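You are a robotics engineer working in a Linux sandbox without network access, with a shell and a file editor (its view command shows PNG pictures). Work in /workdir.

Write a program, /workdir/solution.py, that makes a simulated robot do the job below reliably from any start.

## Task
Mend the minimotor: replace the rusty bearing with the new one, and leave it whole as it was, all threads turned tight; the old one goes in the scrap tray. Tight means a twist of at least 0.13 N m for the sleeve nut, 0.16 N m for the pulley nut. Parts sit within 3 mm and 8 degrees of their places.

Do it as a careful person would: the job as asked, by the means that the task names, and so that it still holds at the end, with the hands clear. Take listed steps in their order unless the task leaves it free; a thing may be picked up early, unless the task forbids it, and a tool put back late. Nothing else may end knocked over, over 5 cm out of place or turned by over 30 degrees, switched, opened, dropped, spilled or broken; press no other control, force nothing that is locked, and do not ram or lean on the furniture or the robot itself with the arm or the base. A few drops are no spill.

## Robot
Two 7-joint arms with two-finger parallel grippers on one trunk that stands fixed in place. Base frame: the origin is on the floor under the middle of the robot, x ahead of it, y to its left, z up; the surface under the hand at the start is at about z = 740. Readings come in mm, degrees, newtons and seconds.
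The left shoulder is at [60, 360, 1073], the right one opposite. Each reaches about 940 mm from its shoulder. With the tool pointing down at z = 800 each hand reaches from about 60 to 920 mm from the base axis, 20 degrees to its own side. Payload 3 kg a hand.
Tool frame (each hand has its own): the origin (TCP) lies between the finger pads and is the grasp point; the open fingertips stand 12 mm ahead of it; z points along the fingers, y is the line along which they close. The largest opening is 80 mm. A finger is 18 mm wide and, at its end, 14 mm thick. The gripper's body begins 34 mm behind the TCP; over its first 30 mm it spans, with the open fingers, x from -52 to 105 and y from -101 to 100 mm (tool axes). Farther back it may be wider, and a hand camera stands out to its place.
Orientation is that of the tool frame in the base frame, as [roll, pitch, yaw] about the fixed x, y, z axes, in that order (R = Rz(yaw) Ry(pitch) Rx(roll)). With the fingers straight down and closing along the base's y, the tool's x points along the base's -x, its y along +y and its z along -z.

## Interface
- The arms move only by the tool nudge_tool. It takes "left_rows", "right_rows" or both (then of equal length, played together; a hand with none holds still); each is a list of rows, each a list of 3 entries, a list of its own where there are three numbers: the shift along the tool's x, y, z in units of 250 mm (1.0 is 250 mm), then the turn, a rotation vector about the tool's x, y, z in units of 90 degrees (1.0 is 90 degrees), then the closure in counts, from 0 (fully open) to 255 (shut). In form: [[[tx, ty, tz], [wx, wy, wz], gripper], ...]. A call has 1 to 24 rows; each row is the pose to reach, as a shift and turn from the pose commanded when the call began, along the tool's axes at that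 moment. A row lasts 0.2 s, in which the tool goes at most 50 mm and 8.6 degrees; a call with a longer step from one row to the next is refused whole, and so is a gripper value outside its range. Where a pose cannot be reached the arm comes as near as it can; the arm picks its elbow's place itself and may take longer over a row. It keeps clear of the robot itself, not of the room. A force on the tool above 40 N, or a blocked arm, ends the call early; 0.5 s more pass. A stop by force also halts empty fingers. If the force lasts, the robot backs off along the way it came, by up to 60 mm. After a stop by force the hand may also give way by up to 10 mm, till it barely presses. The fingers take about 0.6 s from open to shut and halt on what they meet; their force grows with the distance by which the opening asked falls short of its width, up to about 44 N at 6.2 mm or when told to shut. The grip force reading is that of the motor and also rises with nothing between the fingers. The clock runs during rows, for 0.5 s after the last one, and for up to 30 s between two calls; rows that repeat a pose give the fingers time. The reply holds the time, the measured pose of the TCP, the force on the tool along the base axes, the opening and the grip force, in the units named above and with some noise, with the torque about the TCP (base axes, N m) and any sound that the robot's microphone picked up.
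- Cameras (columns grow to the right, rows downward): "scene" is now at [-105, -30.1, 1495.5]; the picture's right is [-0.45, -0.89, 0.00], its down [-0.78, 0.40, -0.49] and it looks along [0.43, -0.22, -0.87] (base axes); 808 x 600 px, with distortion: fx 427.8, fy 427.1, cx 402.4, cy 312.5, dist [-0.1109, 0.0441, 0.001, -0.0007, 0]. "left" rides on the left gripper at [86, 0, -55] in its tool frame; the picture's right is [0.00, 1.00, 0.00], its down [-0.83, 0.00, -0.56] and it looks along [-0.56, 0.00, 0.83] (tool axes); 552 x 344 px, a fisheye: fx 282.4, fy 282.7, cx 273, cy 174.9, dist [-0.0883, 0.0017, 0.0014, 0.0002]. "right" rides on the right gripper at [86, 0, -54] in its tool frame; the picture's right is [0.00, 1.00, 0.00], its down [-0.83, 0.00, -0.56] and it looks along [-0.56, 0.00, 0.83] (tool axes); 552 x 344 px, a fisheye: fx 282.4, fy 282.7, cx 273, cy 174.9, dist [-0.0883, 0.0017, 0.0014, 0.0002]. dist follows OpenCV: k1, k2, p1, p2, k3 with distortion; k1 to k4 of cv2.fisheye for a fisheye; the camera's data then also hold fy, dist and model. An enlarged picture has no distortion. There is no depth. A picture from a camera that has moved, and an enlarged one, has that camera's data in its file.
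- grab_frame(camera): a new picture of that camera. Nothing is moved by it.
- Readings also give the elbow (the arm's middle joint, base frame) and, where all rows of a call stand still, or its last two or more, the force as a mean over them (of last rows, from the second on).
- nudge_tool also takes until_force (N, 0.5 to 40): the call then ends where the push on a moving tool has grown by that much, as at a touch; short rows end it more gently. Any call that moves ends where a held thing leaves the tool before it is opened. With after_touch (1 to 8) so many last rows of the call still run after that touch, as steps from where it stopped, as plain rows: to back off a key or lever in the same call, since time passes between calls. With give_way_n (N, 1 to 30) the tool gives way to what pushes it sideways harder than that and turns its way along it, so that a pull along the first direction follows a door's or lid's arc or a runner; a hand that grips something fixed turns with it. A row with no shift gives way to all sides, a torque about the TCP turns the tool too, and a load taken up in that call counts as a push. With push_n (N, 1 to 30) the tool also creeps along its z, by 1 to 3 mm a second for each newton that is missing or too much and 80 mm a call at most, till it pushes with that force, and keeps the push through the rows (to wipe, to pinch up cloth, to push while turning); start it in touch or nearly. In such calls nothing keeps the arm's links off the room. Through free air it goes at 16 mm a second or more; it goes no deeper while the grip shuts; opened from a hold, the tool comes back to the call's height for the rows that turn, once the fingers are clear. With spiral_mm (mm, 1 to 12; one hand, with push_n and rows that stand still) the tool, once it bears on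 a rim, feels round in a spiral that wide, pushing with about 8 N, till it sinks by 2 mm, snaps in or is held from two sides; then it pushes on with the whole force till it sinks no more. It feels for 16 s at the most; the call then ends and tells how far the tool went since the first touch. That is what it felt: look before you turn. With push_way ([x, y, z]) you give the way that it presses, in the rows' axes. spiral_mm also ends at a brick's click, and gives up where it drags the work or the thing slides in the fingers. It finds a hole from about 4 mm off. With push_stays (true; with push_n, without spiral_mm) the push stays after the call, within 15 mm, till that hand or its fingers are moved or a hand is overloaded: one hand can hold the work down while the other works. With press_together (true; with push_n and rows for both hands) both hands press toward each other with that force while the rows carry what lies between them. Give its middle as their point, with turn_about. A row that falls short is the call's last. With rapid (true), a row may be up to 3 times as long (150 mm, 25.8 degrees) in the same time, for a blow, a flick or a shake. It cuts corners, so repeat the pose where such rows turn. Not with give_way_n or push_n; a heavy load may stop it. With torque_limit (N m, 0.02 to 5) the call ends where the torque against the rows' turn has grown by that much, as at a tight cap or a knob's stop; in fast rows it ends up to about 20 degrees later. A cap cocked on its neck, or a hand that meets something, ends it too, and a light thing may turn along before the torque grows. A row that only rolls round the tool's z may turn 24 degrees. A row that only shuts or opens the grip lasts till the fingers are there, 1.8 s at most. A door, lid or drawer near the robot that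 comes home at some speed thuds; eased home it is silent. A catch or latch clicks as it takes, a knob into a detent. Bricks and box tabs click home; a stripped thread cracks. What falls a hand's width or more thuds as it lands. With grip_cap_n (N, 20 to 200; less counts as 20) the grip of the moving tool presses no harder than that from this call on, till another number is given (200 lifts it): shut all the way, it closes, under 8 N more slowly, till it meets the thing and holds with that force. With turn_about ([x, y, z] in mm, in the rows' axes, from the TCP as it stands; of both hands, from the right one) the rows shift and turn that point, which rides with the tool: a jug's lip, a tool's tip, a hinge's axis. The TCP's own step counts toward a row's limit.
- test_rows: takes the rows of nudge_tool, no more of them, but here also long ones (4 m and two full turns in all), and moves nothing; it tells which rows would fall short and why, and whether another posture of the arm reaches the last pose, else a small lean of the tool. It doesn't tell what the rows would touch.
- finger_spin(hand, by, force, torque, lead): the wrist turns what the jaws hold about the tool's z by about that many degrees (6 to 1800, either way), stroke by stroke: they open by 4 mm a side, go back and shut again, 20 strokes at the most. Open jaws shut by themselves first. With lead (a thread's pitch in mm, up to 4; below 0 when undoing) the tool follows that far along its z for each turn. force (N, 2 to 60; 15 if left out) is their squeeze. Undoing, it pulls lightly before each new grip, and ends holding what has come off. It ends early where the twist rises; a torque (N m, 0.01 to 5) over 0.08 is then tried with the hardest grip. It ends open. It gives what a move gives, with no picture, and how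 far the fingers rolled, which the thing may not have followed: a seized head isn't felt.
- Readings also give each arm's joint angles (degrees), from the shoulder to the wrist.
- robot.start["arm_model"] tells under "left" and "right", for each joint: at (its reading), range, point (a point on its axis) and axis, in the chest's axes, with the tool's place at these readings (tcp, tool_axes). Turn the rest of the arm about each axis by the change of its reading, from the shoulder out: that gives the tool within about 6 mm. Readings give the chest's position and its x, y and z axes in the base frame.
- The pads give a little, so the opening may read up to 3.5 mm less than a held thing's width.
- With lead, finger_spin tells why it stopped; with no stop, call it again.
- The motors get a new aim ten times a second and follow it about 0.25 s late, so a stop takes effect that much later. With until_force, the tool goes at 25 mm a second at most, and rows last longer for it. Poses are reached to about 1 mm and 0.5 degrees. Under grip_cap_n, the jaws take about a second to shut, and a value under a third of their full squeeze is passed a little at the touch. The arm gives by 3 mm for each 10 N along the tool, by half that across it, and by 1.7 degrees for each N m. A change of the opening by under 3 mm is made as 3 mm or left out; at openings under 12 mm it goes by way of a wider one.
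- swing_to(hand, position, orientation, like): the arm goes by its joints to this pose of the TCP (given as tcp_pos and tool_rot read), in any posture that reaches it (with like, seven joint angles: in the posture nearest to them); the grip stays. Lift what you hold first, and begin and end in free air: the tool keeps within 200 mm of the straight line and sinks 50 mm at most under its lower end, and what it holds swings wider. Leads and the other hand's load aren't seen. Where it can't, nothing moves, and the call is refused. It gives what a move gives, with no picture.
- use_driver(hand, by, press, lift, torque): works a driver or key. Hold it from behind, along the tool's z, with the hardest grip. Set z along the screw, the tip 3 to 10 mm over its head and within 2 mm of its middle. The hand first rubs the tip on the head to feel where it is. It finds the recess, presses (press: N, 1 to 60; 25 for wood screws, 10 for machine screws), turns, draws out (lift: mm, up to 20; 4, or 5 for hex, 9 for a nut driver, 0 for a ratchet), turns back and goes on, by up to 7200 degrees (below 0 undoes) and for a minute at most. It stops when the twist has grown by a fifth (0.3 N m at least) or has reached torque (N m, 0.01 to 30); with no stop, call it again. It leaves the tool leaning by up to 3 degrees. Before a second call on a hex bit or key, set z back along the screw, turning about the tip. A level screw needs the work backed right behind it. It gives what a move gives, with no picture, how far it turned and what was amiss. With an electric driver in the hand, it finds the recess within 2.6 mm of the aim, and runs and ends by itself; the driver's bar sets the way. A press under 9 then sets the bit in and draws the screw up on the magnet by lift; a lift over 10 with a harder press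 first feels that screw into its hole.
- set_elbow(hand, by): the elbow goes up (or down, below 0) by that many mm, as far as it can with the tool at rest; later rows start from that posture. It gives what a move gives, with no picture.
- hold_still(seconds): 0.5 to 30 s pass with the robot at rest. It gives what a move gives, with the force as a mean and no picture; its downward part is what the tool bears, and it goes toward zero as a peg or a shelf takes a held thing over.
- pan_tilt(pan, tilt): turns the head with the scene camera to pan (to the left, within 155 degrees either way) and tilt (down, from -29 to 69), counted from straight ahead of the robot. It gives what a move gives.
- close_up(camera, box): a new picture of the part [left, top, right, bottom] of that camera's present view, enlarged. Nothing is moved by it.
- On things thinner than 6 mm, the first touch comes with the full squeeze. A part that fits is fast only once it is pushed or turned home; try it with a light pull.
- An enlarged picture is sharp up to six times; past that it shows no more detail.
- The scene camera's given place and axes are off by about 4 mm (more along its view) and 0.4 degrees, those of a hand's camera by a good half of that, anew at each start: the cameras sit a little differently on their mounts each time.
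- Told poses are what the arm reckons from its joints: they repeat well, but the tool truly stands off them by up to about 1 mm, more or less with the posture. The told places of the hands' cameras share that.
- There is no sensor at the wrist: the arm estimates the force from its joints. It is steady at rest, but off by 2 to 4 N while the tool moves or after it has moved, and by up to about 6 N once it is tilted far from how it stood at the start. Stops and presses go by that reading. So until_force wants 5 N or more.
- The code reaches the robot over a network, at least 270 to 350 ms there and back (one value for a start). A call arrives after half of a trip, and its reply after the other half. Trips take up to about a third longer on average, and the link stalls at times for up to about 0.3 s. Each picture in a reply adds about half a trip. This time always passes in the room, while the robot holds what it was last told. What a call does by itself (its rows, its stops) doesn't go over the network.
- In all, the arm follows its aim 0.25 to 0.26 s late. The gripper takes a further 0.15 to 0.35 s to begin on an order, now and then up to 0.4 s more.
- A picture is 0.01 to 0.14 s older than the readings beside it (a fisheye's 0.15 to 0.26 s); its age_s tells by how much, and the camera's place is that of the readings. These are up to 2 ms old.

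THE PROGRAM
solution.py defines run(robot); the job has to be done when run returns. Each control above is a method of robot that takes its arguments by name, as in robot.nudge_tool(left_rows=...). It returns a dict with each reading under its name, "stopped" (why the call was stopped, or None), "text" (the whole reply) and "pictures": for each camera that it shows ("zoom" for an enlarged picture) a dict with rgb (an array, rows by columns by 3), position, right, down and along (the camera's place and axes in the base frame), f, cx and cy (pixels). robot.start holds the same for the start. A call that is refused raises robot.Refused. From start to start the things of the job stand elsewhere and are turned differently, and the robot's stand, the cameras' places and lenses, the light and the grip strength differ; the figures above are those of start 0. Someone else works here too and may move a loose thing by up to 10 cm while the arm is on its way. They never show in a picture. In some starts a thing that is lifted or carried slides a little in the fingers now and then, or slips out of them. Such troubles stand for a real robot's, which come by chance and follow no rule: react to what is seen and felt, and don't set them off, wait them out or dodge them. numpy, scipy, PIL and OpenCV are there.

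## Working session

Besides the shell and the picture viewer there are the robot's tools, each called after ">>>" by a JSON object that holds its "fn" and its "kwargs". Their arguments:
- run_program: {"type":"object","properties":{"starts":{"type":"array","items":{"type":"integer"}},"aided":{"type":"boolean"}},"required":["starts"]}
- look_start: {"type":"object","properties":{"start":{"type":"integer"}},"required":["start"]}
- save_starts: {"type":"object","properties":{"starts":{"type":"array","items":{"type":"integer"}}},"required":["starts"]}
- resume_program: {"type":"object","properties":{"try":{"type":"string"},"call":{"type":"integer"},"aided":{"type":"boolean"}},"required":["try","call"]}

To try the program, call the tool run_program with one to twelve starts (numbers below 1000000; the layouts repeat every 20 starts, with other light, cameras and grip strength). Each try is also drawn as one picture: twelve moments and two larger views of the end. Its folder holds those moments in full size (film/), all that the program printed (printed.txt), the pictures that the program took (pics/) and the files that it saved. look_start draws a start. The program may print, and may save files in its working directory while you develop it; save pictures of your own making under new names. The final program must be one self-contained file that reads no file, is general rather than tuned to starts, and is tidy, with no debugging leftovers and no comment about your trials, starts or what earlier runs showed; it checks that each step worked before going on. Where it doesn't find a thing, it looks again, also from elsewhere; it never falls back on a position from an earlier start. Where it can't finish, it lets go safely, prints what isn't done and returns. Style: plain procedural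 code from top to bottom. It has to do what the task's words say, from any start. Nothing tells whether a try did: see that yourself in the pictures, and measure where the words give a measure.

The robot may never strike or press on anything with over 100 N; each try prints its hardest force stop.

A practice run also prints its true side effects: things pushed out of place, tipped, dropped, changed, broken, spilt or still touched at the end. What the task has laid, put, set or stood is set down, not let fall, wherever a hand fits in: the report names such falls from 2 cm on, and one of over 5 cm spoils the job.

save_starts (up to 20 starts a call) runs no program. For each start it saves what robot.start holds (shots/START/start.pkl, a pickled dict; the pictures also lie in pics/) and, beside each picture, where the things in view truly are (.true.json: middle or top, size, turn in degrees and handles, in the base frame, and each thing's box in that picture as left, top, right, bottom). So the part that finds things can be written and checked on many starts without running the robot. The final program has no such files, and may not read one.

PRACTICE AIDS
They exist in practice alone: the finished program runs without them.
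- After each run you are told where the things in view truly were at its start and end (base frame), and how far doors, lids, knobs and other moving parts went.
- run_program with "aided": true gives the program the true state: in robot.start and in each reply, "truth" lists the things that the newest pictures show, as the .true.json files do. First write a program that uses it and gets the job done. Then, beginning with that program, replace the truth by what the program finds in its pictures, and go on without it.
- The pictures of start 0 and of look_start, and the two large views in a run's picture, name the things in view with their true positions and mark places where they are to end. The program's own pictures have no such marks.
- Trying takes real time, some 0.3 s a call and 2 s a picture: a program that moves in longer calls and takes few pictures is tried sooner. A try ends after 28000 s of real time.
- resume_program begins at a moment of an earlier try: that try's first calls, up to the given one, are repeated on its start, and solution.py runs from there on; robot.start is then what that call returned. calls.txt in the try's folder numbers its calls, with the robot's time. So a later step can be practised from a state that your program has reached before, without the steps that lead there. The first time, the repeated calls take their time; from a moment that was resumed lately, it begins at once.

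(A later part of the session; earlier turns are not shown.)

```bash
cd /workdir; sed -n 900,1468p dev/main.py
```

```text
        return None
    try:
        travel(robot, hand, pose)
    except OutOfReach:
        return None
    set_jaws(robot, hand, 80)
    return look(robot, hand, point, radius)


def credit(job, part, pictures, pose, agreed):
    """The pictures' agreement with a pose: none if the part can't be there, and less for each doubt."""
    points = np.concatenate([surface(part, pose)] + [placed(rim(r, z), pose)[:, 0] for r, z in part["shape"]])
    height = lowest(part, pose) - ground(job, middle_of(part, pose))
    blue = any(is_blue(picture, pose) for picture in pictures)
    if height < -4.5 or gap_to(obstacles(job, part, BODY_TOP - 20), points) < -3 or blue > ("blue" in part):
        return 0
    square = min(abs(pose[4] - tilt) for tilt in RESTS) < 5
    borne = (square and height < 4.5) or gap_to(obstacles(job, part), points) < 3
    doubts = [blue < ("blue" in part), not borne, 0.25 * (not square), 0.4 * (height < -2.2),
              0.4 * (height > 4.5 and pose[4] > 5)]
    if part["shape"] is PULLEY:
        doubts.append(any(mark_turn(picture, pose) is not None for picture in pictures) != (pose[4] < 90))
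    return agreed * max(tint_fits(picture, part, pose) for picture in pictures) * 0.5 ** sum(doubts)


def settled(job, part, pose):
    """A pose that is nearly upright, and perhaps nearly on the ground, made exactly so."""
    if pose[4] > 5:
        return pose
    pose = centred(part, middle_of(part, pose), turned(pose[3]))
    floor = ground(job, pose[:3])
    return at_height(pose, floor) if pose[2] < floor + 4.5 else pose


def ways_to_lie(job, part, picture, poses, best):
    """What one picture leaves open: these poses or upright, nearer or farther, or at rest on the ground.

    Each is given as guesses, shifts to try them at, and how far the part may sway.
    """
    middle, ways = middle_of(part, best), []
    ray, level = middle - picture["position"], centred(part, middle, np.eye(3))
    level, _ = match(picture, outline(picture, plain(part), level), [level], grid(4, 0.4), LEVEL)
    for pose, sway in [(level, (0.01, 0.01))] + [(pose, (8, 8)) for pose in poses]:
        depths = np.arange(-0.12, 0.12, 0.001)[:, None] * (middle_of(part, pose) - picture["position"])
        ways.append(([pose], depths, sway))
    for tilt in RESTS[1:]:
        if abs(tilt - best[4]) < 25:
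            lying = [centred(part, middle, turned(best[5] + by) @ about([0, 1, 0], tilt))
                     for by in sorted(range(-9, 10, 3), key=abs)]
            sink = ray * (ground(job, middle) - lowest(part, lying[0])) / ray[2]
            ways.append(([shifted(pose, sink) for pose in lying], grid(5, 0.4), (8, 0.01)))
    return ways


def sightings(robot, job, part, point):
    """What may be the part in the patch round a point, each seen from two sides, as (pose, credit)."""
    first = view_from_above(robot, job, part, point, 0, 75 + size_of(part))
    if first is None:
        return
    places = [[fit_freely([first], part, pose) for pose in poses]
              for poses in scan(first, part, np.linalg.norm(point - first["position"]))]
    places = [[(pose, agreed * tint_fits(first, part, pose)) for pose, agreed in fits] for fits in places]
    for fits in sorted(places, key=lambda fits: -best_fit(fits)[1]):
        pose, agreed = best_fit(fits)
        middle = middle_of(part, pose)
        second = view_from_above(robot, job, part, middle, 28, size_of(part) + 25) if agreed > LIKELY else None
        if second is None:
            continue
        pictures = [first, second]
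        both = [fit_freely(pictures, part, place, sway)
                for guesses, shifts, sway in ways_to_lie(job, part, first, [fit[0] for fit in fits], pose)
                for place in best_places([(p, outline(p, plain(part), guesses[0])) for p in pictures], guesses, shifts)]
        pose, agreed = best_fit((fit[0], credit(job, part, pictures, *fit)) for fit in both)
        if "two_faced" in part and thing_axes(pose)[:, 2] @ part["up"] < 0:
            pose = turned_over(part, pose)
        yield settled(job, part, with_turn(first, part, with_turn(second, part, pose))), agreed


def search(robot, job, part):
    """Look for a part that may lie anyhow, patch by patch, first along the way that it was last carried."""
    hand, board = job[part["hand"]], job["board"]
    ends = [at_height(place, BOARD_TOP) for place in (hand["tcp"], part.get("taken at", hand["tcp"]))]
    patches = [spot(board, x, y)[:3] for x in (-190, -70, 70, 170) for y in range(-350, 351, 140)]
    patches += [spot(board, 0, 0, z)[:3] for z in (150, 120, 175)] + [ends[0]] * bool(apart(ends[0], board) > 70)
    part["at"], best = None, (None, LIKELY)
    for point in sorted(patches, key=lambda point: 1.3 * apart(point, ends[0]) + apart(point, ends[1])):
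        for sighting in sightings(robot, job, part, point):
            best = best_fit([best, sighting])
            if best[1] > SURE:
                return best[0]
    if best[0] is None:
        raise Trouble(f"the {part['name']} isn't to be found")
    return best[0]


# ---------------------------------------------------------------- taking a part

def home_of(job, part):
    return spot(job[part["hand"]]["motor"], *part["home"])


def is_home(job, part):
    """Whether a part is in its place on the motor, or somewhere on its thread."""
    at, home = part["at"], home_of(job, part)
    return apart(at, home) < 3 and at[4] < 5 and -3 < at[2] - home[2] < part["thread"] + 2.5


def grip_choices(job, part):
    """Ways to grip a part as it lies: as usual, or so that it can be stood up as far as may be, or else anyhow."""
    at, choices = part["at"], []
    first = part["yaw"] + (at if "key" in part else job["board"])[3]
    for step in YAW_STEPS:
        yaw, cost = first + step, abs(step) / 30
        ahead, aside, up = thing_axes(at)[:, 2] @ turned(yaw)
        tilt, askew = bearing_of([up, ahead]), np.degrees(np.arcsin(min(abs(aside), 1)))
        if askew < 20:
            off_key = abs(wrapped(step, part.get("key", 15))) > 20
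            pose = np.r_[on_axis(at, part["hold"]), yaw, part["lean"] + tilt]
            choices.append((cost + askew / 2 + 20 * off_key, pose, part["width"]))
        for lean in (-38, -32, -24, -12, 0, 20, 35, 44, 50, 58):
            if askew < 20:
                height, width = part["waist"]
                to_stand = wrapped(lean - tilt - 10)
                effort = 30 + askew / 2 + abs(to_stand) / 5 + max(0, abs(to_stand) - 45)
            elif askew > 78:
                height, width, effort = height_of(part) / 2, height_of(part) - 1, 300 + abs(lean) / 10 - askew
            else:
                continue
            point = on_axis(at, height)
            point[2] = max(point[2], lowest(part, at) + 17)
            choices += [(cost + effort + 3 * abs(off), np.r_[point + turned(yaw)[:, 0] * off, yaw, lean], width)
                        for off in (0, -5, 5)]
    return [(cost + 40 * sum(np.abs(pose - missed).max() < 10 for missed in part["missed"]), pose, width)
            for cost, pose, width in choices if -45 < pose[4] < 65]


def choose_grip(robot, job, part):
    """The hand's pose for gripping a part and the width that the jaws will read; None for both if there is no room."""
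    if is_home(job, part):
        yaw = part["yaw"] + home_of(job, part)[3]
        return np.r_[on_axis(part["at"], part["hold"]), yaw, part["lean"]], part["width"]
    return best_choice(robot, job, part, grip_choices(job, part))


def drag_out(robot, job, part):
    """Press the shut fingertips on a part that lies too tight for a grip, and draw it to where there is room."""
    hand, middle, choices = job[part["hand"]], middle_of(part, part["at"]), []
    low = at_height(middle, lowest(part, part["at"]))
    way = max((35 * turned(angle)[:, 0] for angle in range(0, 360, 15)),
              key=lambda way: sum(room_at(job, part, low + share * way) / share for share in (0.2, 0.4, 0.7, 1)))
    top = 2 * middle - low + way / 35 * radius_of(part) * 0.4 * (part["at"][4] % 180 < 20)
    for yaw in YAW_STEPS:
        for lean in (-45, -38, -25, 0, 25, 45, 55, 61):
            tip = tool_axes([0, 0, 0, yaw, lean]) @ [-9 * np.sign(lean), 0, 12]
            choices.append((abs(lean) / 5 + abs(yaw) / 30, raised(np.r_[top - tip, yaw, lean], 3), -PLAY))
    pose, _ = best_choice(robot, job, part, choices, lambda pose: clearance(job, part, shifted(pose, way), -PLAY) > 1)
    if pose is None:
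        raise Trouble(f"there is no room for the hand at the {part['name']}")
    set_jaws(robot, hand, 0)
    travel(robot, hand, raised(pose, 15))
    slide(robot, hand, raised(pose, -10), 1.5, until_force=6)
    rows = still(hand, 6) + rows_for(hand, line_to(pose_of(hand), shifted(pose_of(hand), way), 2.5))
    play(robot, hand, rows, push_n=8, push_way=(-hand["axes"][2]).tolist())
    move(robot, hand, raised(pose_of(hand), 35), 12)


def go_over(robot, job, part):
    """Bring the open hand over a part, looking for it as need be; returns the pose for gripping it."""
    hand, before = job[part["hand"]], None
    for _ in range(6):
        if part["at"] is None:
            part["at"] = search(robot, job, part)
        pose, width = choose_grip(robot, job, part)
        if pose is None:
            drag_out(robot, job, part)
        else:
            hand["gauge"] = width
            open_jaws(robot, hand)
            travel(robot, hand, raised(pose, 35))
            found = sight(robot, hand, part, part["at"])
            if found is not None:
                pose, part["at"] = shifted(pose, found[:3] - part["at"][:3]), found
                return pose
            if before is not None and np.linalg.norm(middle_of(part, before) - middle_of(part, part["at"])) < 2.5:
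                return pose
        before, part["at"] = part["at"], None
    raise Trouble(f"the hand doesn't get at the {part['name']}")


def shut_on(robot, hand, part):
    """Grip a part; the jaws bring it to their middle and square to them."""
    set_jaws(robot, hand, 0)
    if not grips(hand):
        raise Lost(f"the fingers missed the {part['name']}")
    hand["holds"] = part
    axes, middle, across = thing_axes(part["at"]), middle_of(part, part["at"]), hand["axes"][:, 1]
    askew = axes[:, 2] @ across
    squared = across * np.sign(askew) if abs(askew) > 0.7 else axes[:, 2] - askew * across
    note_grip(hand, centred(part, middle + across * ((hand["tcp"] - middle) @ across),
                            about(np.cross(axes[:, 2], squared), np.degrees(1)) @ axes))


def lift(robot, hand, by, step, force):
    """Lift the held part gently; if it jams, lower it again."""
    start = pose_of(hand)
    if slide(robot, hand, raised(start, by), step, until_force=force):
        slide(robot, hand, start, 2, until_force=8)
        raise Lost(f"the {hand['holds']['name']} jams on its way up")


def take(robot, job, part):
    """Grip a part, unscrewing it if it is on its thread, and lift it clear."""
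    hand = job[part["hand"]]
    pose = go_over(robot, job, part)
    part["missed"].append(pose)
    part["taken at"], part["up"] = pose[:3], UP
    move(robot, hand, raised(pose, 25), 10)
    slide(robot, hand, pose, 3, until_force=8)
    if hand["tcp"][2] > pose[2] + 1.5:
        raise Lost(f"the fingers met something at the {part['name']}")
    if "pitch" in part and is_home(job, part):
        unscrew(robot, job, part)
    else:
        shut_on(robot, hand, part)
        lift(robot, hand, 6, 2, 30)
    on_motor = middle_of(part, part["at"])[2] > BOARD_TOP + BODY_TOP
    lift(robot, hand, max(8, on_motor * (BOARD_TOP + part["mouth"] + 2 - held_pose(hand)[2])), 5, 15)
    part["missed"].pop()
    part["at"] = None


# ---------------------------------------------------------------- threads

def roll(robot, hand, moves, pitch=0.0, step=24, **options):
    """Turn the wrist by (angle, shut) moves; above 0 undoes, and shut jaws follow the pitch."""
    rows, angle, rise, jaws = [], 0.0, 0.0, hand["opening"]
    for by, shut in moves:
        count, opening = int(np.ceil(abs(by) / step)), 0 if shut else hand["gauge"] + PLAY
        for change in [0] * (opening != jaws) + [by / max(count, 1)] * count:
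            angle += change
            rise += change * pitch / 360 * shut
            rows.append((np.array([0, 0, -rise]), np.array([0, 0, -angle]), opening))
        jaws = opening
    return play(robot, hand, rows, **options)["stopped"]


def strokes(robot, hand, part, count, way):
    """So many strokes, each with a turn back of the open hand; way 1 undoes, -1 does up."""
    stroke = [(way * part["stroke"], True), (-way * part["stroke"], False)]
    in_a_call = 24 // (part["stroke"] // 12 + 2)
    for done in range(0, count, in_a_call):
        if roll(robot, hand, stroke * min(in_a_call, count - done), part["pitch"]):
            raise Trouble(f"the hand was stopped while turning the {part['name']}")


def strokes_for(part, length):
    return int(length / part["pitch"] * 360 / part["stroke"])


def unscrew(robot, job, part):
    """Turn a nut off its thread; ends holding it, a little lifted."""
    hand, top = job[part["hand"]], home_of(job, part)[2] + part["thread"]
    count = strokes_for(part, top - part["at"][2]) + 1 if part["at"][2] < top - 1 else 0
    part["at"] = at_height(part["at"], top)
    pose = np.r_[on_axis(part["at"], part["hold"]), pose_of(hand)[3], 0]
    for _ in range(8):
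        if count:
            roll(robot, hand, [(-part["stroke"], False)])
            strokes(robot, hand, part, count, 1)
            roll(robot, hand, [(part["stroke"], False)])
        move(robot, hand, pose, 3)
        shut_on(robot, hand, part)
        if not slide(robot, hand, raised(pose, 7), 1.5, until_force=6):
            return
        open_jaws(robot, hand)
        move(robot, hand, pose, 3)
        count = 360 // part["stroke"] + 1
    raise Trouble(f"the {part['name']} doesn't come off its thread")


def screw_on(robot, job, part):
    """Run a nut that is held on its thread's start down, and turn it till the twist stops the wrist thrice."""
    hand = job[part["hand"]]
    hand["holds"] = None
    yaw, count = pose_of(hand)[3], strokes_for(part, part["thread"]) - 1
    strokes(robot, hand, part, 1, -1)
    move(robot, hand, np.r_[on_axis(part["at"], part["hold"] - 0.5), yaw, 0], 3)
    strokes(robot, hand, part, count - 1, -1)
    part["at"] = at_height(part["at"], home_of(job, part)[2])
    pose = np.r_[on_axis(part["at"], part["hold"]), yaw, 0]
    to_go, signs = part["turn"] - count * part["stroke"], 0
    for _ in range(20):
        move(robot, hand, pose, 3)
        set_jaws(robot, hand, 0)
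        if to_go > 0:
            roll(robot, hand, [(-min(to_go + 5, part["stroke"]), True)], part["pitch"], 15)
            to_go -= part["stroke"]
        elif roll(robot, hand, [(-48, True)], 0, 8, torque_limit=part["tight"] + 0.04):
            signs += 1
            roll(robot, hand, [(-12, True)], 0, 4)
        else:
            signs = max(0, signs - 1)
        roll(robot, hand, [(yaw - pose_of(hand)[3], False)])
        if signs == 3:
            return
    raise Trouble(f"the {part['name']} doesn't get tight")


# ---------------------------------------------------------------- putting a part down

def let_go(robot, hand):
    open_jaws(robot, hand)
    move(robot, hand, raised(pose_of(hand), 35), 12)


def check_place(robot, job, part, place, tolerance):
    """See that a part stands where it was put."""
    found = sight(robot, job[part["hand"]], part, place)
    part["at"] = found = search(robot, job, part) if found is None else found
    if np.linalg.norm(found[:3] - place[:3]) > tolerance or found[4] > 5:
        raise Lost(f"the {part['name']} doesn't stand where it was put")


def at_rest(job, part, pose):
    """Where a part comes to rest that is let go at a pose: upright, on its side or upside down."""
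    rest = centred(part, middle_of(part, pose), thing_axes(np.r_[pose[:4], 90 * round(pose[4] / 90), pose[5]]))
    return raised(rest, ground(job, middle_of(part, rest)) - lowest(part, rest))


def landings(job, part, places):
    """Ways to set the held part down at these places: steadily, and as upright and as low as may be."""
    hand, choices = job[part["hand"]], []
    *_, first, standing = pose_for(hand, places[0])
    for lean in [standing] * bool(-42 < standing < 62) + list(range(-42, 63, 4)):
        pose = np.array([0, 0, 0, 0, lean], float)
        held = held_pose(hand, pose)
        drop = max(0, lowest(part, held) + 2 - hand_points(hand, pose, hand["gauge"])[:, 2].min())
        rest = round(at_rest(job, part, held)[4])
        off, slack = abs(held[4] - rest), 10 if rest or part["shape"] is SLEEVE else 25
        effort = rest * 0.7 + off + 10 * max(0, off - slack) + 2 * drop
        for step in YAW_STEPS if drop < 15 and off < slack + 8 else []:
            offset = turned(first + step) @ np.r_[middle_of(part, held)[:2], lowest(part, held) - drop]
            choices += [(effort + abs(step) / 30 + rank / 3, np.r_[place[:3] - offset, first + step, lean],
                         hand["gauge"]) for rank, place in enumerate(places)]
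    return choices


def set_down(robot, job, part, pose):
    """Lower the held part till it rests and let go; tells whether it was let go."""
    hand = job[part["hand"]]
    travel(robot, hand, raised(pose, 16))
    middle = middle_of(part, held_pose(hand, pose))
    place = upright(*middle[:2], ground(job, middle), job["board"][3])
    measure_grip(robot, hand)
    pose, _ = best_choice(robot, job, part, landings(job, part, [place]), lambda other: abs(other[3] - pose[3]) < 8)
    if pose is None:
        return False
    move(robot, hand, raised(pose, 12), 8)
    slide(robot, hand, raised(pose, -0.5), 1.2, until_force=6)
    if hand["tcp"][2] > pose[2] + 2.5:
        return False
    rest = at_rest(job, part, held_pose(hand))
    part["up"] = thing_axes(rest)[:, 2]
    let_go(robot, hand)
    if rest[4] < 5:
        check_place(robot, job, part, rest, 12)
    return True


def free_places(job, part):
    """Places on the hand's half of the board, the roomiest first."""
    board, side, reach = job["board"], job[part["hand"]]["side"], int(BOARD_SIZE[0] / 2 - radius_of(part)) - 20
    places = [spot(board, x - BOARD_TO_MOTOR, y * side) for x in range(-reach, reach, 25) for y in range(110, 290, 25)]
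    places = [place for place in places if ground(job, place[:3]) == BOARD_TOP and room_at(job, part, place) > 8]
    return sorted(places, key=lambda place: -room_at(job, part, place))[:30]


def room_at(job, part, place):
    return gap_to(obstacles(job, part), raised(place, 5)[None, :3]) - radius_of(part)


def park(robot, job, part):
    """Set the held part down where a good grip can take it again; tells whether it came by the usual grip."""
    hand = job[part["hand"]]
    usual, own = held_as_usual(hand), spot(job["board"], *part.get("park", (0, 0)))
    places = [own] if usual and room_at(job, part, own) > 8 else []

    def can_be_taken(pose):
        there = dict(part, at=at_rest(job, part, held_pose(hand, pose)), missed=[])
        choices = grip_choices(job, there)
        cheapest = min(cost for cost, _, _ in choices)
        return best_choice(robot, job, there, [c for c in choices if c[0] < cheapest + 12])[0] is not None

    for attempt in range(4):
        if attempt or not places:
            places = free_places(job, part)[5 * max(0, attempt - 1):]
        pose = best_choice(robot, job, part, landings(job, part, places), can_be_taken)[0] if places else None
        if pose is not None and set_down(robot, job, part, pose):
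            return usual and part["at"] is not None
    raise Trouble(f"there is no free place for the {part['name']}")


def in_tray(job, part):
    floor = ground(job, middle_of(part, part["at"]))
    return floor == BOARD_TOP + TRAY_FLOOR and lowest(part, part["at"]) < floor + 4


def scrap(robot, job, part):
    """Set the rusty bearing down in the tray; tells whether it stands there."""
    hand = job[part["hand"]]
    for _ in range(5):
        tray = job["tray"]
        choices = [choice for choice in landings(job, part, [spot(tray, 0, 0, TRAY_FLOOR)]) if choice[0] < 50]
        pose, _ = best_choice(robot, job, part, choices, lambda pose: pose[4] > 15)
        if pose is None:
            return False
        travel(robot, hand, raised(pose, 60))
        seen = find_tray(look_wide(robot, hand), tray, 220)
        job["tray"] = survey(robot)[1] if seen is None else seen
        if seen is not None and apart(seen, tray) < 8:
            return set_down(robot, job, part, pose) and part["at"] is not None
    raise Trouble("the tray isn't to be made out")


# ---------------------------------------------------------------- putting a part back

def seat(robot, hand, place, mouth):
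    """Lower the held part onto its stud or the shaft, feeling round where it catches; tells if it is down."""
    move(robot, hand, pose_for(hand, at_height(place, mouth + 4)), 10)
    slide(robot, hand, pose_for(hand, raised(place, -4)), 2, until_force=6)
    for _ in range(2):
        if held_pose(hand)[2] > place[2] + 2.2:
            play(robot, hand, still(hand, 3), push_n=8, spiral_mm=3, push_way=(-hand["axes"][2]).tolist())
    return held_pose(hand)[2] <= place[2] + 2.2


def press_home(robot, hand):
    """Push the bearing along the shaft, harder each time; tells whether it snapped in."""
    for force in (26, 31, 36):
        start = pose_of(hand)
        reply = play(robot, hand, rows_for(hand, line_to(start, raised(start, -23), 1)), until_force=force)
        if "snap" in reply["text"] or "click" in reply["text"]:
            return True
    return False


def fit(robot, job, part):
    """Put the held part in its place on the motor and make it fast; tells whether its grip allowed that."""
    hand, on_stud, shield_on = job[part["hand"]], part["home"][1] != 0, part["home"][2] > 110
    if not held_as_usual(hand):
        return False
    above = BOARD_TOP + (STUD_TOP if on_stud else SHAFT_TOP) + 16
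    travel(robot, hand, pose_for(hand, at_height(home_of(job, part), above)))
    measure_grip(robot, hand)
    if shield_on:
        sight_motor(robot, hand, True)
    place, mouth = raised(home_of(job, part), part["thread"]), hand["motor"][2] + part["mouth"]
    if on_stud:
        place = sight_stud(robot, hand, place)
    for _ in range(4):
        if not held_as_usual(hand):
            return False
        travel(robot, hand, pose_for(hand, at_height(place, mouth + 16)))
        measure_grip(robot, hand)
        if seat(robot, hand, place, mouth):
            break
        lift(robot, hand, max(1, mouth + 5 - held_pose(hand)[2]), 5, 15)
    else:
        return False
    part["at"] = upright(*held_pose(hand)[:2], *place[2:4])
    if "pitch" in part:
        screw_on(robot, job, part)
    if "blue" in part and not press_home(robot, hand):
        note_grip(hand, turned_over(part, part["at"]))      # its faces look alike, but it snaps one way up only
        lift(robot, hand, mouth + 5 - place[2], 3, 30)
        part["at"] = None
        return False
    let_go(robot, hand)
    check_place(robot, job, part, part["at"], 2.5)
    return True


# ---------------------------------------------------------------- the job

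def handle(robot, job, part, deliver):
    """Take a part and deliver it; park it for a better grip if need be, and begin again if it gets away."""
    hand = job[part["hand"]]
    part["missed"] = []
    for _ in range(12):
        try:
            if part["at"] is None:
                part["at"] = search(robot, job, part)
            if deliver is scrap and in_tray(job, part) and choose_grip(robot, job, part)[0] is None:
                return
            take(robot, job, part)
            if deliver(robot, job, part):
                return
            if hand["holds"]:
                park(robot, job, part)
        except Lost as trouble:
            print(f"{trouble}; trying again")
            part["at"] = None
            let_go(robot, hand)
    raise Trouble(f"the {part['name']} got away again and again")


def get_ready(robot, job):
    job["board"], job["tray"] = survey(robot)
    stand_by(robot, job, job["left"])
    calibrate(robot, job["right"], job["board"])
    stand_by(robot, job, job["right"])
    calibrate(robot, job["left"], at_height(job["right"]["motor"], BOARD_TOP))
    job["board"] = at_height(job["left"]["motor"], BOARD_TOP)
    for part in job["parts"].values():
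        part["at"] = None if "blue" in part else home_of(job, part)


def look_inside(robot, job, name):
    """Change hands and measure the open motor from above."""
    hand = job[name]
    stand_by(robot, job, job["left" if name == "right" else "right"])
    for yaw in (60, 20, -30):
        travel(robot, hand, np.r_[hand["motor"][:2], TRAVEL - 20, yaw * hand["side"], LEAN])
        if sight_motor(robot, hand, False):
            return
    raise Trouble("the bearing and the studs aren't to be made out")


def plan(robot, job):
    """The job as (what, how) steps."""
    parts = job["parts"]
    outer = [part for part in parts.values() if "park" in part]
    steps = [("find the motor", lambda: get_ready(robot, job))]
    steps += [(f"take off the {p['name']}", lambda p=p: handle(robot, job, p, park)) for p in outer]
    steps += [("look at the rusty bearing", lambda: look_inside(robot, job, "right")),
              ("scrap the rusty bearing", lambda: handle(robot, job, parts["rusty bearing"], scrap)),
              ("press on the new bearing", lambda: handle(robot, job, parts["new bearing"], fit)),
              ("look at the new bearing", lambda: look_inside(robot, job, "left"))]
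    steps += [(f"put back the {p['name']}", lambda p=p: handle(robot, job, p, fit)) for p in reversed(outer)]
    return steps


def withdraw(robot, job):
    """Lower whatever is still held till it rests, let go, and take the hands away."""
    for hand in (job["left"], job["right"]):
        try:
            if hand["holds"]:
                down, hand["holds"] = BOARD_TOP - BOARD_THICKNESS - lowest(hand["holds"], held_pose(hand)), None
                slide(robot, hand, raised(pose_of(hand), down), 3, until_force=6)
            if hand["opening"] == 0:
                open_jaws(robot, hand)
            if "board" in job:
                stand_by(robot, job, hand)
        except (Trouble, robot.Refused) as trouble:
            print(f"The {hand['name']} hand stays where it is: {trouble}")


def run(robot):
    job = dict(parts=make_parts(), left=make_hand(robot, "left", 1), right=make_hand(robot, "right", -1))
    steps = plan(robot, job)
    for done, (what, step) in enumerate(steps):
        try:
            step()
        except (Trouble, robot.Refused) as trouble:
            print(f"Stopped: {trouble}. Not done: {', '.join(what for what, _ in steps[done:])}.")
            break
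    else:
        print("The minimotor has its new bearing and is whole again.")
    withdraw(robot, job)
```

```bash
cd /workdir; ls runs/032_start33/film | head -20; cat runs/032_start33/printed.txt | tail -20; cat dev/build.py; cat dev/lg.py | head -60
```

```text
00_0s.png
01_23s.png
02_51s.png
03_85s.png
04_112s.png
05_157s.png
06_198s.png
07_250s.png
08_315s.png
09_419s.png
10_519s.png
11_634s.png
Stopped: the right hand was stopped on its way. Not done: press on the new bearing, look at the new bearing, p
calls 308 clock 633.5
# usage: build.py [RUN STEP] [stop=N] | final
import sys,base64,pickle
a=[x for x in sys.argv[1:] if '=' not in x]; kw=dict(x.split('=') for x in sys.argv[1:] if '=' in x)
src=open('/workdir/dev/main.py').read()
if a==['final']:
    open('/workdir/solution.py','w').write(src); sys.exit()
res=None
if a:
    raw=open(f'/workdir/runs/{a[0]}/state{int(a[1]):02d}.pkl','rb').read(); res=base64.b64encode(raw).decode()
    print('resume at call',pickle.loads(raw)[2])
extra=open(kw['extra']).read() if 'extra' in kw else ''
open('/workdir/solution.py','w').write(src+f"\n_RESUME={res!r}\n_STOP={kw.get('stop')}\n_LIMIT={kw.get('limit',2000)}\n_SEED={kw.get('seed',0)}\n_LAB=dict({kw.get('lab','').replace(':','=')})\n"+open('/workdir/dev/hooks.py').read()+extra)
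# usage: lg.py RUN [from_call [to_call]] [level]  level 0: steps/matches/stops, 1: + calls, 2: all
import sys,re
a=sys.argv[1:]; run=a[0]; lo=int(a[1]) if len(a)>1 else 0; hi=int(a[2]) if len(a)>2 else 99999; lv=int(a[3]) if len(a)>3 else 0
for l in open(f'/workdir/runs/{run}/log.txt'):
    m=re.match(r'\s*(\d+)\s+([\d.]+) (.*)',l)
    if not m: print(l.rstrip()); continue
    n,t,s=int(m[1]),m[2],m[3].strip()
    if not lo<=n<=hi: continue
    if s.startswith('truth') and lv<2: continue
    if 'calibrate met' in s and lv<2: continue
    if s[0] in '<>' and (lv<1 or s[0]=='<' or re.match(r'> (sight|measure|seat|go_over|clear|handle|check)',s)) and lv<2: continue
    if s.startswith('. ') and lv<1 and 'STOP' not in s and 'heard' not in s: continue
    if s.startswith('. test every'): continue
    s=re.sub(r'stopped in row (\d+) \(\w+ hand\): ',r'r\1 ',s)
    s=s.replace('the force on the tool changed by as much as was asked','touch')
    s=re.sub(r'; the commanded pose.*','',s)
    if lv<2:
        s=re.sub(r" j7 [-\d.]+( J \[[^]]*\] E \[[^]]*\])?",'',s); s=re.sub(r"M \[[^,]*,[^,]*, ",'M [',s); s=s.replace("'until_force'",'uf').replace(', ',' ')
        s=re.sub(r', .push_way[^}]*','',s); s=re.sub(r' cpu [\d.]+','',s); s=s.replace('match ','')
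    s=re.sub(r'\s+',' ',s).replace('[ ','[').replace(' ]',']')
    print(n,t,s[:260])
```

```bash
cd /workdir; ls dev; cat dev/hooks.py 2>/dev/null | head -150
```

```text
ba.py
build.py
cal0.pkl
cal1.pkl
cal4.pkl
cal6.pkl
dropview.py
ds.py
ev.py
ev2.py
ev3.py
fails.py
fake.py
hooks.py
ik.py
lg.py
lib0.py
log.sh
main.py
main_v1.py
main_v2.py
main_v3a.py
mont.py
prof.py
story.py
summ.py
sv.py
sv1.py
sv2.py
u.py
vis.py
x_drop.py
x_trust.py


# ================================================================ DEV HOOKS
import sys as _sys, pickle as _pickle, base64 as _b64, time as _time, traceback as _tb, re as _re, os as _os
np.set_printoptions(precision=2, suppress=True, linewidth=220)
_D = dict(n=0, clock=0.0, pic=0, depth=0, truth=None)
_logf = open("log.txt", "w")


def _log(*a):
    print(f"{_D['n']:4d} {_D['clock']:6.1f} " + "  " * _D["depth"] + " ".join(str(x) for x in a), file=_logf, flush=True)


class _Robot:
    def __init__(self, robot):
        self._r = robot
        self.start, self.Refused = robot.start, robot.Refused

    def __getattr__(self, name):
        f = getattr(self._r, name)

        def call(**k):
            _D["n"] += 1
            if _D["n"] > 2000 or _D["clock"] > _LIMIT:
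                _print0("DEV LIMIT")
                raise SystemExit
            try:
                r = f(**k)
            except self._r.Refused as e:
                _log("REFUSED", name, e)
                raise
            _D["clock"] = r.get("clock", _D["clock"]) or _D["clock"]
            if r.get("truth"):
                _D["truth"] = r["truth"]
            if name == "nudge_tool":
                h = "left" if "left_rows" in k else "right"
                opts = {a: (np.round(b, 2).tolist() if a == "push_way" else b) for a, b in k.items() if "rows" not in a}
                heard = _re.findall(r"heard[^\n]*", r["text"])
                _log(f". {h[0]} {len(k[h + '_rows'])}r", opts or "", r[h + "_tcp_pos"], r[h + "_tool_rot"], "F", r[h + "_ft_force"],
                     "M", r[h + "_moment"], "w", r[h + "_width"], "g", r[h + "_grip_force"], "j7", r[h + "_joint angles"][6], "J", np.round(r[h + "_joint angles"]).astype(int).tolist(), "E", np.round(r[h + "_elbow"]).astype(int).tolist(),
                     ("STOP " + str(r["stopped"])[:200]) if r["stopped"] else "", heard or "")
                if "spiral_mm" in k or "short" in r["text"]:
                    _log("   text:", " | ".join(l for l in r["text"].split("\n") if "short" in l or not _re.match(r"(left|right|chest|clock|head)[_ :]", l))[:500])
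            elif name == "swing_to":
                h = k["hand"]
                _log(". swing", k, "->", r[h + "_tcp_pos"], r[h + "_tool_rot"], np.round(r[h + "_joint angles"]).astype(int).tolist(), r["stopped"] or "")
            elif name == "test_rows":
                _log(". test", r["text"][:160].replace("\n", " "))
            return r
        return call


def _short(x):
    if isinstance(x, dict):
        return x.get("name", "")
    if isinstance(x, np.ndarray):
        return str(x) if x.size < 13 else ""
    if isinstance(x, (list, tuple)):
        return "(" + ",".join(_short(y) for y in x) + ")" if len(x) < 4 else ""
    if isinstance(x, float):
        return f"{x:.2f}"
    if isinstance(x, (int, str, bool)) or x is None:
        return str(x)
    return ""


def _trace(name):
    if name not in globals():
        return
    f = globals()[name]

    def g(*a, **k):
        _log(">", name, *[s for s in map(_short, a) if s])
        _D["depth"] += 1
        try:
            r = f(*a, **k)
        except Exception as e:
            _D["depth"] -= 1
            _log("!", name, type(e).__name__, e)
            raise
        _D["depth"] -= 1
        if r is not None:
            _log("<", name, _short(r))
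        return r
    globals()[name] = g


for _n in ("survey calibrate sight measure_grip search sight_motor sight_stud go_over take seat set_down check_place handle unscrew "
           "screw_on park scrap press_home fit choose_grip look_inside withdraw find_tray drag_out swing_over").split():
    _trace(_n)

_match0 = match


def match(picture, edges, guesses, *a, **k):
    t = _time.process_time()
    pose, met = _match0(picture, edges, guesses, *a, **k)
    if _sys._getframe(1).f_code.co_name == "sightings" or _sys._getframe(2).f_code.co_name in ("fit_freely", "sightings"):
        return pose, met
    guess = guesses[len(guesses) // 2]
    _D["pic"] += 1
    who = _sys._getframe(1).f_code.co_name
    part = _sys._getframe(1).f_locals.get("part", {}).get("name")
    im = np.ascontiguousarray(picture["rgb"][..., ::-1]).copy()
    for u, v in project(picture, placed(edges, pose)[:, 0]):
        if abs(u) < 5000 and abs(v) < 5000:
            cv2.circle(im, (int(u * 16), int(v * 16)), 16, (0, 255, 0), -1, cv2.LINE_AA, 4)
    cv2.putText(im, f"{who} {met:.2f}", (5, im.shape[0] - 8), 0, 0.7, (0, 255, 255), 2)
    cv2.imwrite(f"m{_D['pic']:03d}.jpg", im)
    _pickle.dump(dict(picture=_keep(picture), edges=edges, guess=guess, pose=pose, met=met, who=who, part=part), open(f"m{_D['pic']:03d}.pkl", "wb"))
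    _log(f"match m{_D['pic']:03d} {who} met {met:.2f} pose", pose, "off", pose - guess, f"cpu {_time.process_time() - t:.1f}")
    if _D["truth"]:
        near = [x for x in _D["truth"] if "centre" in x and np.linalg.norm(np.array(x["centre"][:2]) - pose[:2]) < 10]
        _log("   truth", [(x["name"], x["centre"], x.get("yaw")) for x in near if "board" not in x["name"]])
    return pose, met


def _keep(picture):
    keep = {a: b for a, b in picture.items() if a not in ("layers", "rgb")}
    keep["png"] = cv2.imencode(".jpg", picture["rgb"][..., ::-1], [cv2.IMWRITE_JPEG_QUALITY, 97])[1]
    return keep


def _true_ones(name):
    key = name.replace("left ", "").replace("right ", "")
    return [(x["name"], x["centre"], x.get("yaw"), "tilt", x.get("tilt")) for x in _D["truth"] or [] if "centre" in x and x["name"].endswith(key)]


_view0, _sightings0 = view_from_above, sightings


def view_from_above(robot, job, part, point, slant, radius):
    p = _view0(robot, job, part, point, slant, radius)
    if p is not None:
        _D["pic"] += 1
        _D["views"] = (_D.get("views", [])[:1] if slant else []) + [(_D["pic"], p)]
        cv2.imwrite(f"m{_D['pic']:03d}.jpg", p["rgb"][..., ::-1])
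        _pickle.dump(dict(picture=_keep(p), who="view", part=part["name"], point=point, slant=slant, truth=_D["truth"], board=job["board"], tray=job["tray"],
                          ats={n: q["at"] for n, q in job["parts"].items()}), open(f"m{_D['pic']:03d}.pkl", "wb"))
        _log(f"view m{_D['pic']:03d} slant {slant} rel", point[:3] - job["board"][:3], _true_ones(part["name"]))
    return p


def sightings(robot, job, part, point):
    t = _time.process_time()
    for pose, met in _sightings0(robot, job, part, point):
        for n, p in _D["views"]:
            im = np.ascontiguousarray(p["rgb"][..., ::-1]).copy()
            for u, v in project(p, placed(outline(p, part, pose), pose)[:, 0]):
                if abs(u) < 5000 and abs(v) < 5000:
```

View /workdir/runs/032_start33/film/11_634s.png

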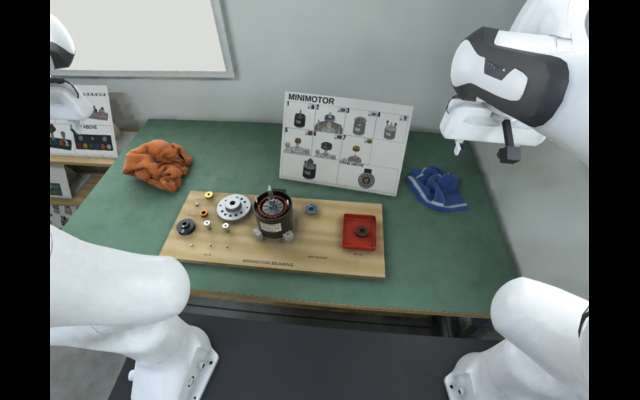

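```bash
cd /workdir; python3 dev/lg.py 032_start33 262 310 2 | cut -c1-260 | grep -v "test every" | tail -70
```

```text
262 569.1 . r 6r [452.7, -72.1, 987.3] [-180.0, -30.0, -90.2] F [0.1, -1.9, -0.1] M [0.03, -0.1, -0.13] w 49.7 g 0.0 j7 -30.0 J [-3, 11, 49, 120, -29, 78, -30] E [178, -304, 1372]
263 570.5 . r 3r [453.2, -33.6, 986.3] [180.0, -34.1, -89.8] F [-0.4, -0.2, 4.0] M [0.2, -0.13, 0.12] w 49.7 g 0.0 j7 -23.8 J [2, 21, 50, 111, -35, 87, -24] E [219, -290, 1349]
264 572.0 . r 1r [453.2, -33.8, 986.4] [-180.0, -34.0, -89.8] F [-0.4, -0.3, 3.9] M [0.2, -0.13, 0.11] w 79.7 g 0.0 j7 -23.8 J [2, 21, 50, 111, -35, 87, -24] E [219, -290, 1350]
265 572.0 view m043 slant 0 rel [-1.76 -267.12 0.] []
267 575.5 . r 5r [452.3, -142.6, 986.6] [179.9, -5.8, -89.9] F [-0.6, 0.7, 0.5] M [-0.04, -0.25, 0.04] w 79.7 g 0.0 j7 -63.7 J [-14, -12, 44, 142, 4, 50, -64] E [65, -302, 1394]
268 575.5 view m044 slant 28 rel [-2.23 -264.11 8.97] []
268 575.5 SIGHTING s044 new bearing credit 0.00 pose [452.34 -69.04 761. 0. 0. 0.] middle [452.34 -69.04 767.] cpu 1.9
270 579.9 . r 7r [384.6, 24.0, 987.1] [-179.7, -33.8, -90.4] F [-0.4, -2.1, 0.4] M [0.1, -0.11, -0.11] w 79.7 g 0.0 j7 -14.6 J [7, 24, 55, 110, -33, 91, -15] E [221, -272, 1343]
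271 579.9 view m045 slant 0 rel [-69.68 -210.11 0.] []
273 583.5 . r 6r [525.2, 24.1, 986.6] [-180.0, -34.1, -89.8] F [-3.3, -3.2, 0.8] M [0.2, -0.3, 0.1] w 79.7 g 0.0 j7 -24.6 J [12, 38, 46, 87, -44, 98, -25] E [283, -251, 1285]
274 583.5 view m046 slant 0 rel [70.32 -209.89 0.] []
276 587.4 . r 7r [385.4, -115.6, 987.5] [-179.9, -34.0, -89.9] F [-2.4, 0.6, 0.3] M [0.02, -0.2, 0.09] w 79.7 g 0.0 j7 -35.7 J [-11, -6, 58, 135, -19, 74, -36] E [84, -294, 1392]
277 587.4 view m047 slant 0 rel [-69.46 -350.11 0.] []
279 590.7 . r 5r [295.6, -191.0, 987.6] [179.9, -6.1, -105.0] F [-1.1, 1.5, 1.2] M [-0.21, -0.22, 0.1] w 79.7 g 0.1 j7 -54.8 J [8, -44, 32, 166, 20, 60, -55] E [-116, -341, 1348]
280 590.7 view m048 slant 28 rel [-138.35 -310.93 0.18] []
280 590.7 SIGHTING s048 new bearing credit 0.05 pose [327.26 -116.98 777.79 179.78 79. 179.75] middle [321.38 -116.95 778.94] cpu 2.2
282 595.8 . r 9r [535.0, -117.4, 986.8] [179.9, -34.1, -105.1] F [-3.1, -1.4, 0.1] M [-0.07, -0.44, 0.12] w 79.7 g 0.0 j7 -22.4 J [-5, 25, 46, 105, -35, 90, -22] E [249, -318, 1336]
283 595.8 view m049 slant 0 rel [70.54 -349.89 0.] []
285 599.3 . r 5r [449.1, -142.2, 987.3] [179.9, -6.0, -90.1] F [-0.8, 2.0, -0.3] M [-0.2, -0.23, -0.08] w 79.7 g 0.0 j7 -65.3 J [-19, -14, 50, 142, 7, 51, -65] E [56, -292, 1392]
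286 599.3 view m050 slant 28 rel [-5.05 -261.42 4.49] []
286 599.3 SIGHTING s050 new bearing credit 0.00 pose [452.58 -69.74 761. 0. 0. 0.] middle [452.58 -69.74 767.] cpu 1.8
288 603.9 . r 8r [624.8, 24.3, 986.4] [179.7, -34.0, -89.8] F [-1.5, 0.4, 2.0] M [0.01, -0.35, 0.13] w 79.7 g 0.1 j7 -36.1 J [20, 52, 38, 61, -50, 105, -36] E [312, -211, 1218]
289 603.9 view m051 slant 0 rel [170.32 -209.74 0.] []
291 608.0 . r 8r [655.7, -110.0, 987.5] [-179.9, -5.8, -135.0] F [-2.1, 2.7, 1.1] M [-0.37, -0.29, 0.05] w 79.7 g 0.0 j7 -6.0 J [-14, 32, 46, 95, -26, 69, -6] E [286, -357, 1309]
292 608.0 view m052 slant 28 rel [256.68 -249.25 -0.86] []
292 608.0 SIGHTING s052 new bearing credit 0.06 pose [719.99 -54.49 764.08 168.88 90. 168.88] middle [714.11 -53.33 764.08] cpu 2.2
294 612.1 . r 3r [662.9, -63.4, 986.4] [-179.9, -6.0, -135.0] F [-2.2, -1.2, 1.5] M [0.21, -0.38, 0.06] w 79.7 g 0.1 j7 -2.9 J [-7, 37, 44, 87, -28, 72, -3] E [304, -333, 1288]
295 612.1 view m053 slant 28 rel [265.96 -200.81 -5.21] []
295 612.1 SIGHTING s053 new bearing credit 0.06 pose [728.11 -5.83 760.6 174.69 90. 174.69] middle [722.13 -5.28 760.6] cpu 3.6
297 616.1 . r 4r [648.7, -150.6, 986.9] [-179.9, -5.9, -135.0] F [-3.2, -0.2, 0.9] M [0.04, -0.38, 0.27] w 79.7 g 0.0 j7 -9.4 J [-20, 29, 47, 101, -25, 67, -9] E [269, -373, 1324]
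298 616.1 view m054 slant 28 rel [250.68 -289.63 -2.51] []
298 616.1 SIGHTING s054 new bearing credit 0.03 pose [693.37 -91.23 759.96 -10.97 90. -10.97] middle [699.26 -92.37 759.96] cpu 5.3
300 620.5 . r 5r [647.1, -167.4, 987.3] [-179.9, -6.0, -105.2] F [0.3, 1.4, -0.5] M [-0.08, -0.14, -0.03] w 79.7 g 0.0 j7 -37.6 J [-25, 27, 51, 105, -29, 64, -38] E [261, -384, 1329]
301 620.5 view m055 slant 28 rel [213.88 -285.7 -3.36] []
301 620.5 SIGHTING s055 new bearing credit 0.02 pose [666.86 -89.94 762.79 0. 0. 0.] middle [666.86 -89.94 768.79] cpu 6.6
303 624.6 . r 5r [625.3, -115.7, 987.6] [-179.9, -34.2, -89.8] F [-3.2, -1.6, 2.0] M [0.18, -0.3, 0.11] w 79.7 g 0.0 j7 -37.1 J [-3, 35, 45, 92, -49, 91, -37] E [292, -315, 1298]
304 624.6 view m056 slant 0 rel [170.54 -349.74 0.] []
306 629.3 . r 7r [657.5, -277.3, 986.7] [179.7, -11.3, -113.7] F [-1.7, -0.2, 1.1] M [0.07, -0.27, 0.15] w 79.7 g 0.0 j7 -40.5 J [-26, 23, 41, 106, -26, 66, -40] E [246, -391, 1340] STOP r7 the arm was blocked (forearm on something outside)
306 629.3 ! search Trouble the right hand was stopped on its way
306 629.3 ! handle Trouble the right hand was stopped on its way
306 629.3 PRINT Stopped: the right hand was stopped on its way. Not done: press on the new bearing, look at the new bearing, put back the end shield, put back the right sleeve nut, put back the left sleeve nut, put back the collar, put back the pulley, put bac
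306 629.3 > withdraw
307 630.6 . l 2r [431.6, 674.7, 1116.6] [179.8, 0.1, 180.0] F [0.7, -0.4, 0.5] M [0.05, 0.16, -0.16] w 60.7 g 0.2 j7 -36.5 J [-19, -13, -20, 126, -5, 67, -36] E [55, 387, 1398]
308 633.5 . r 10r [430.1, -284.6, 1116.7] [179.8, 0.0, 179.9] F [-1.0, -2.2, 1.2] M [0.16, -0.45, 0.0] w 79.7 g 0.1 j7 -8.2 J [-29, -40, 34, 142, 22, 73, -8] E [-47, -247, 1360]
308 633.5 END
```

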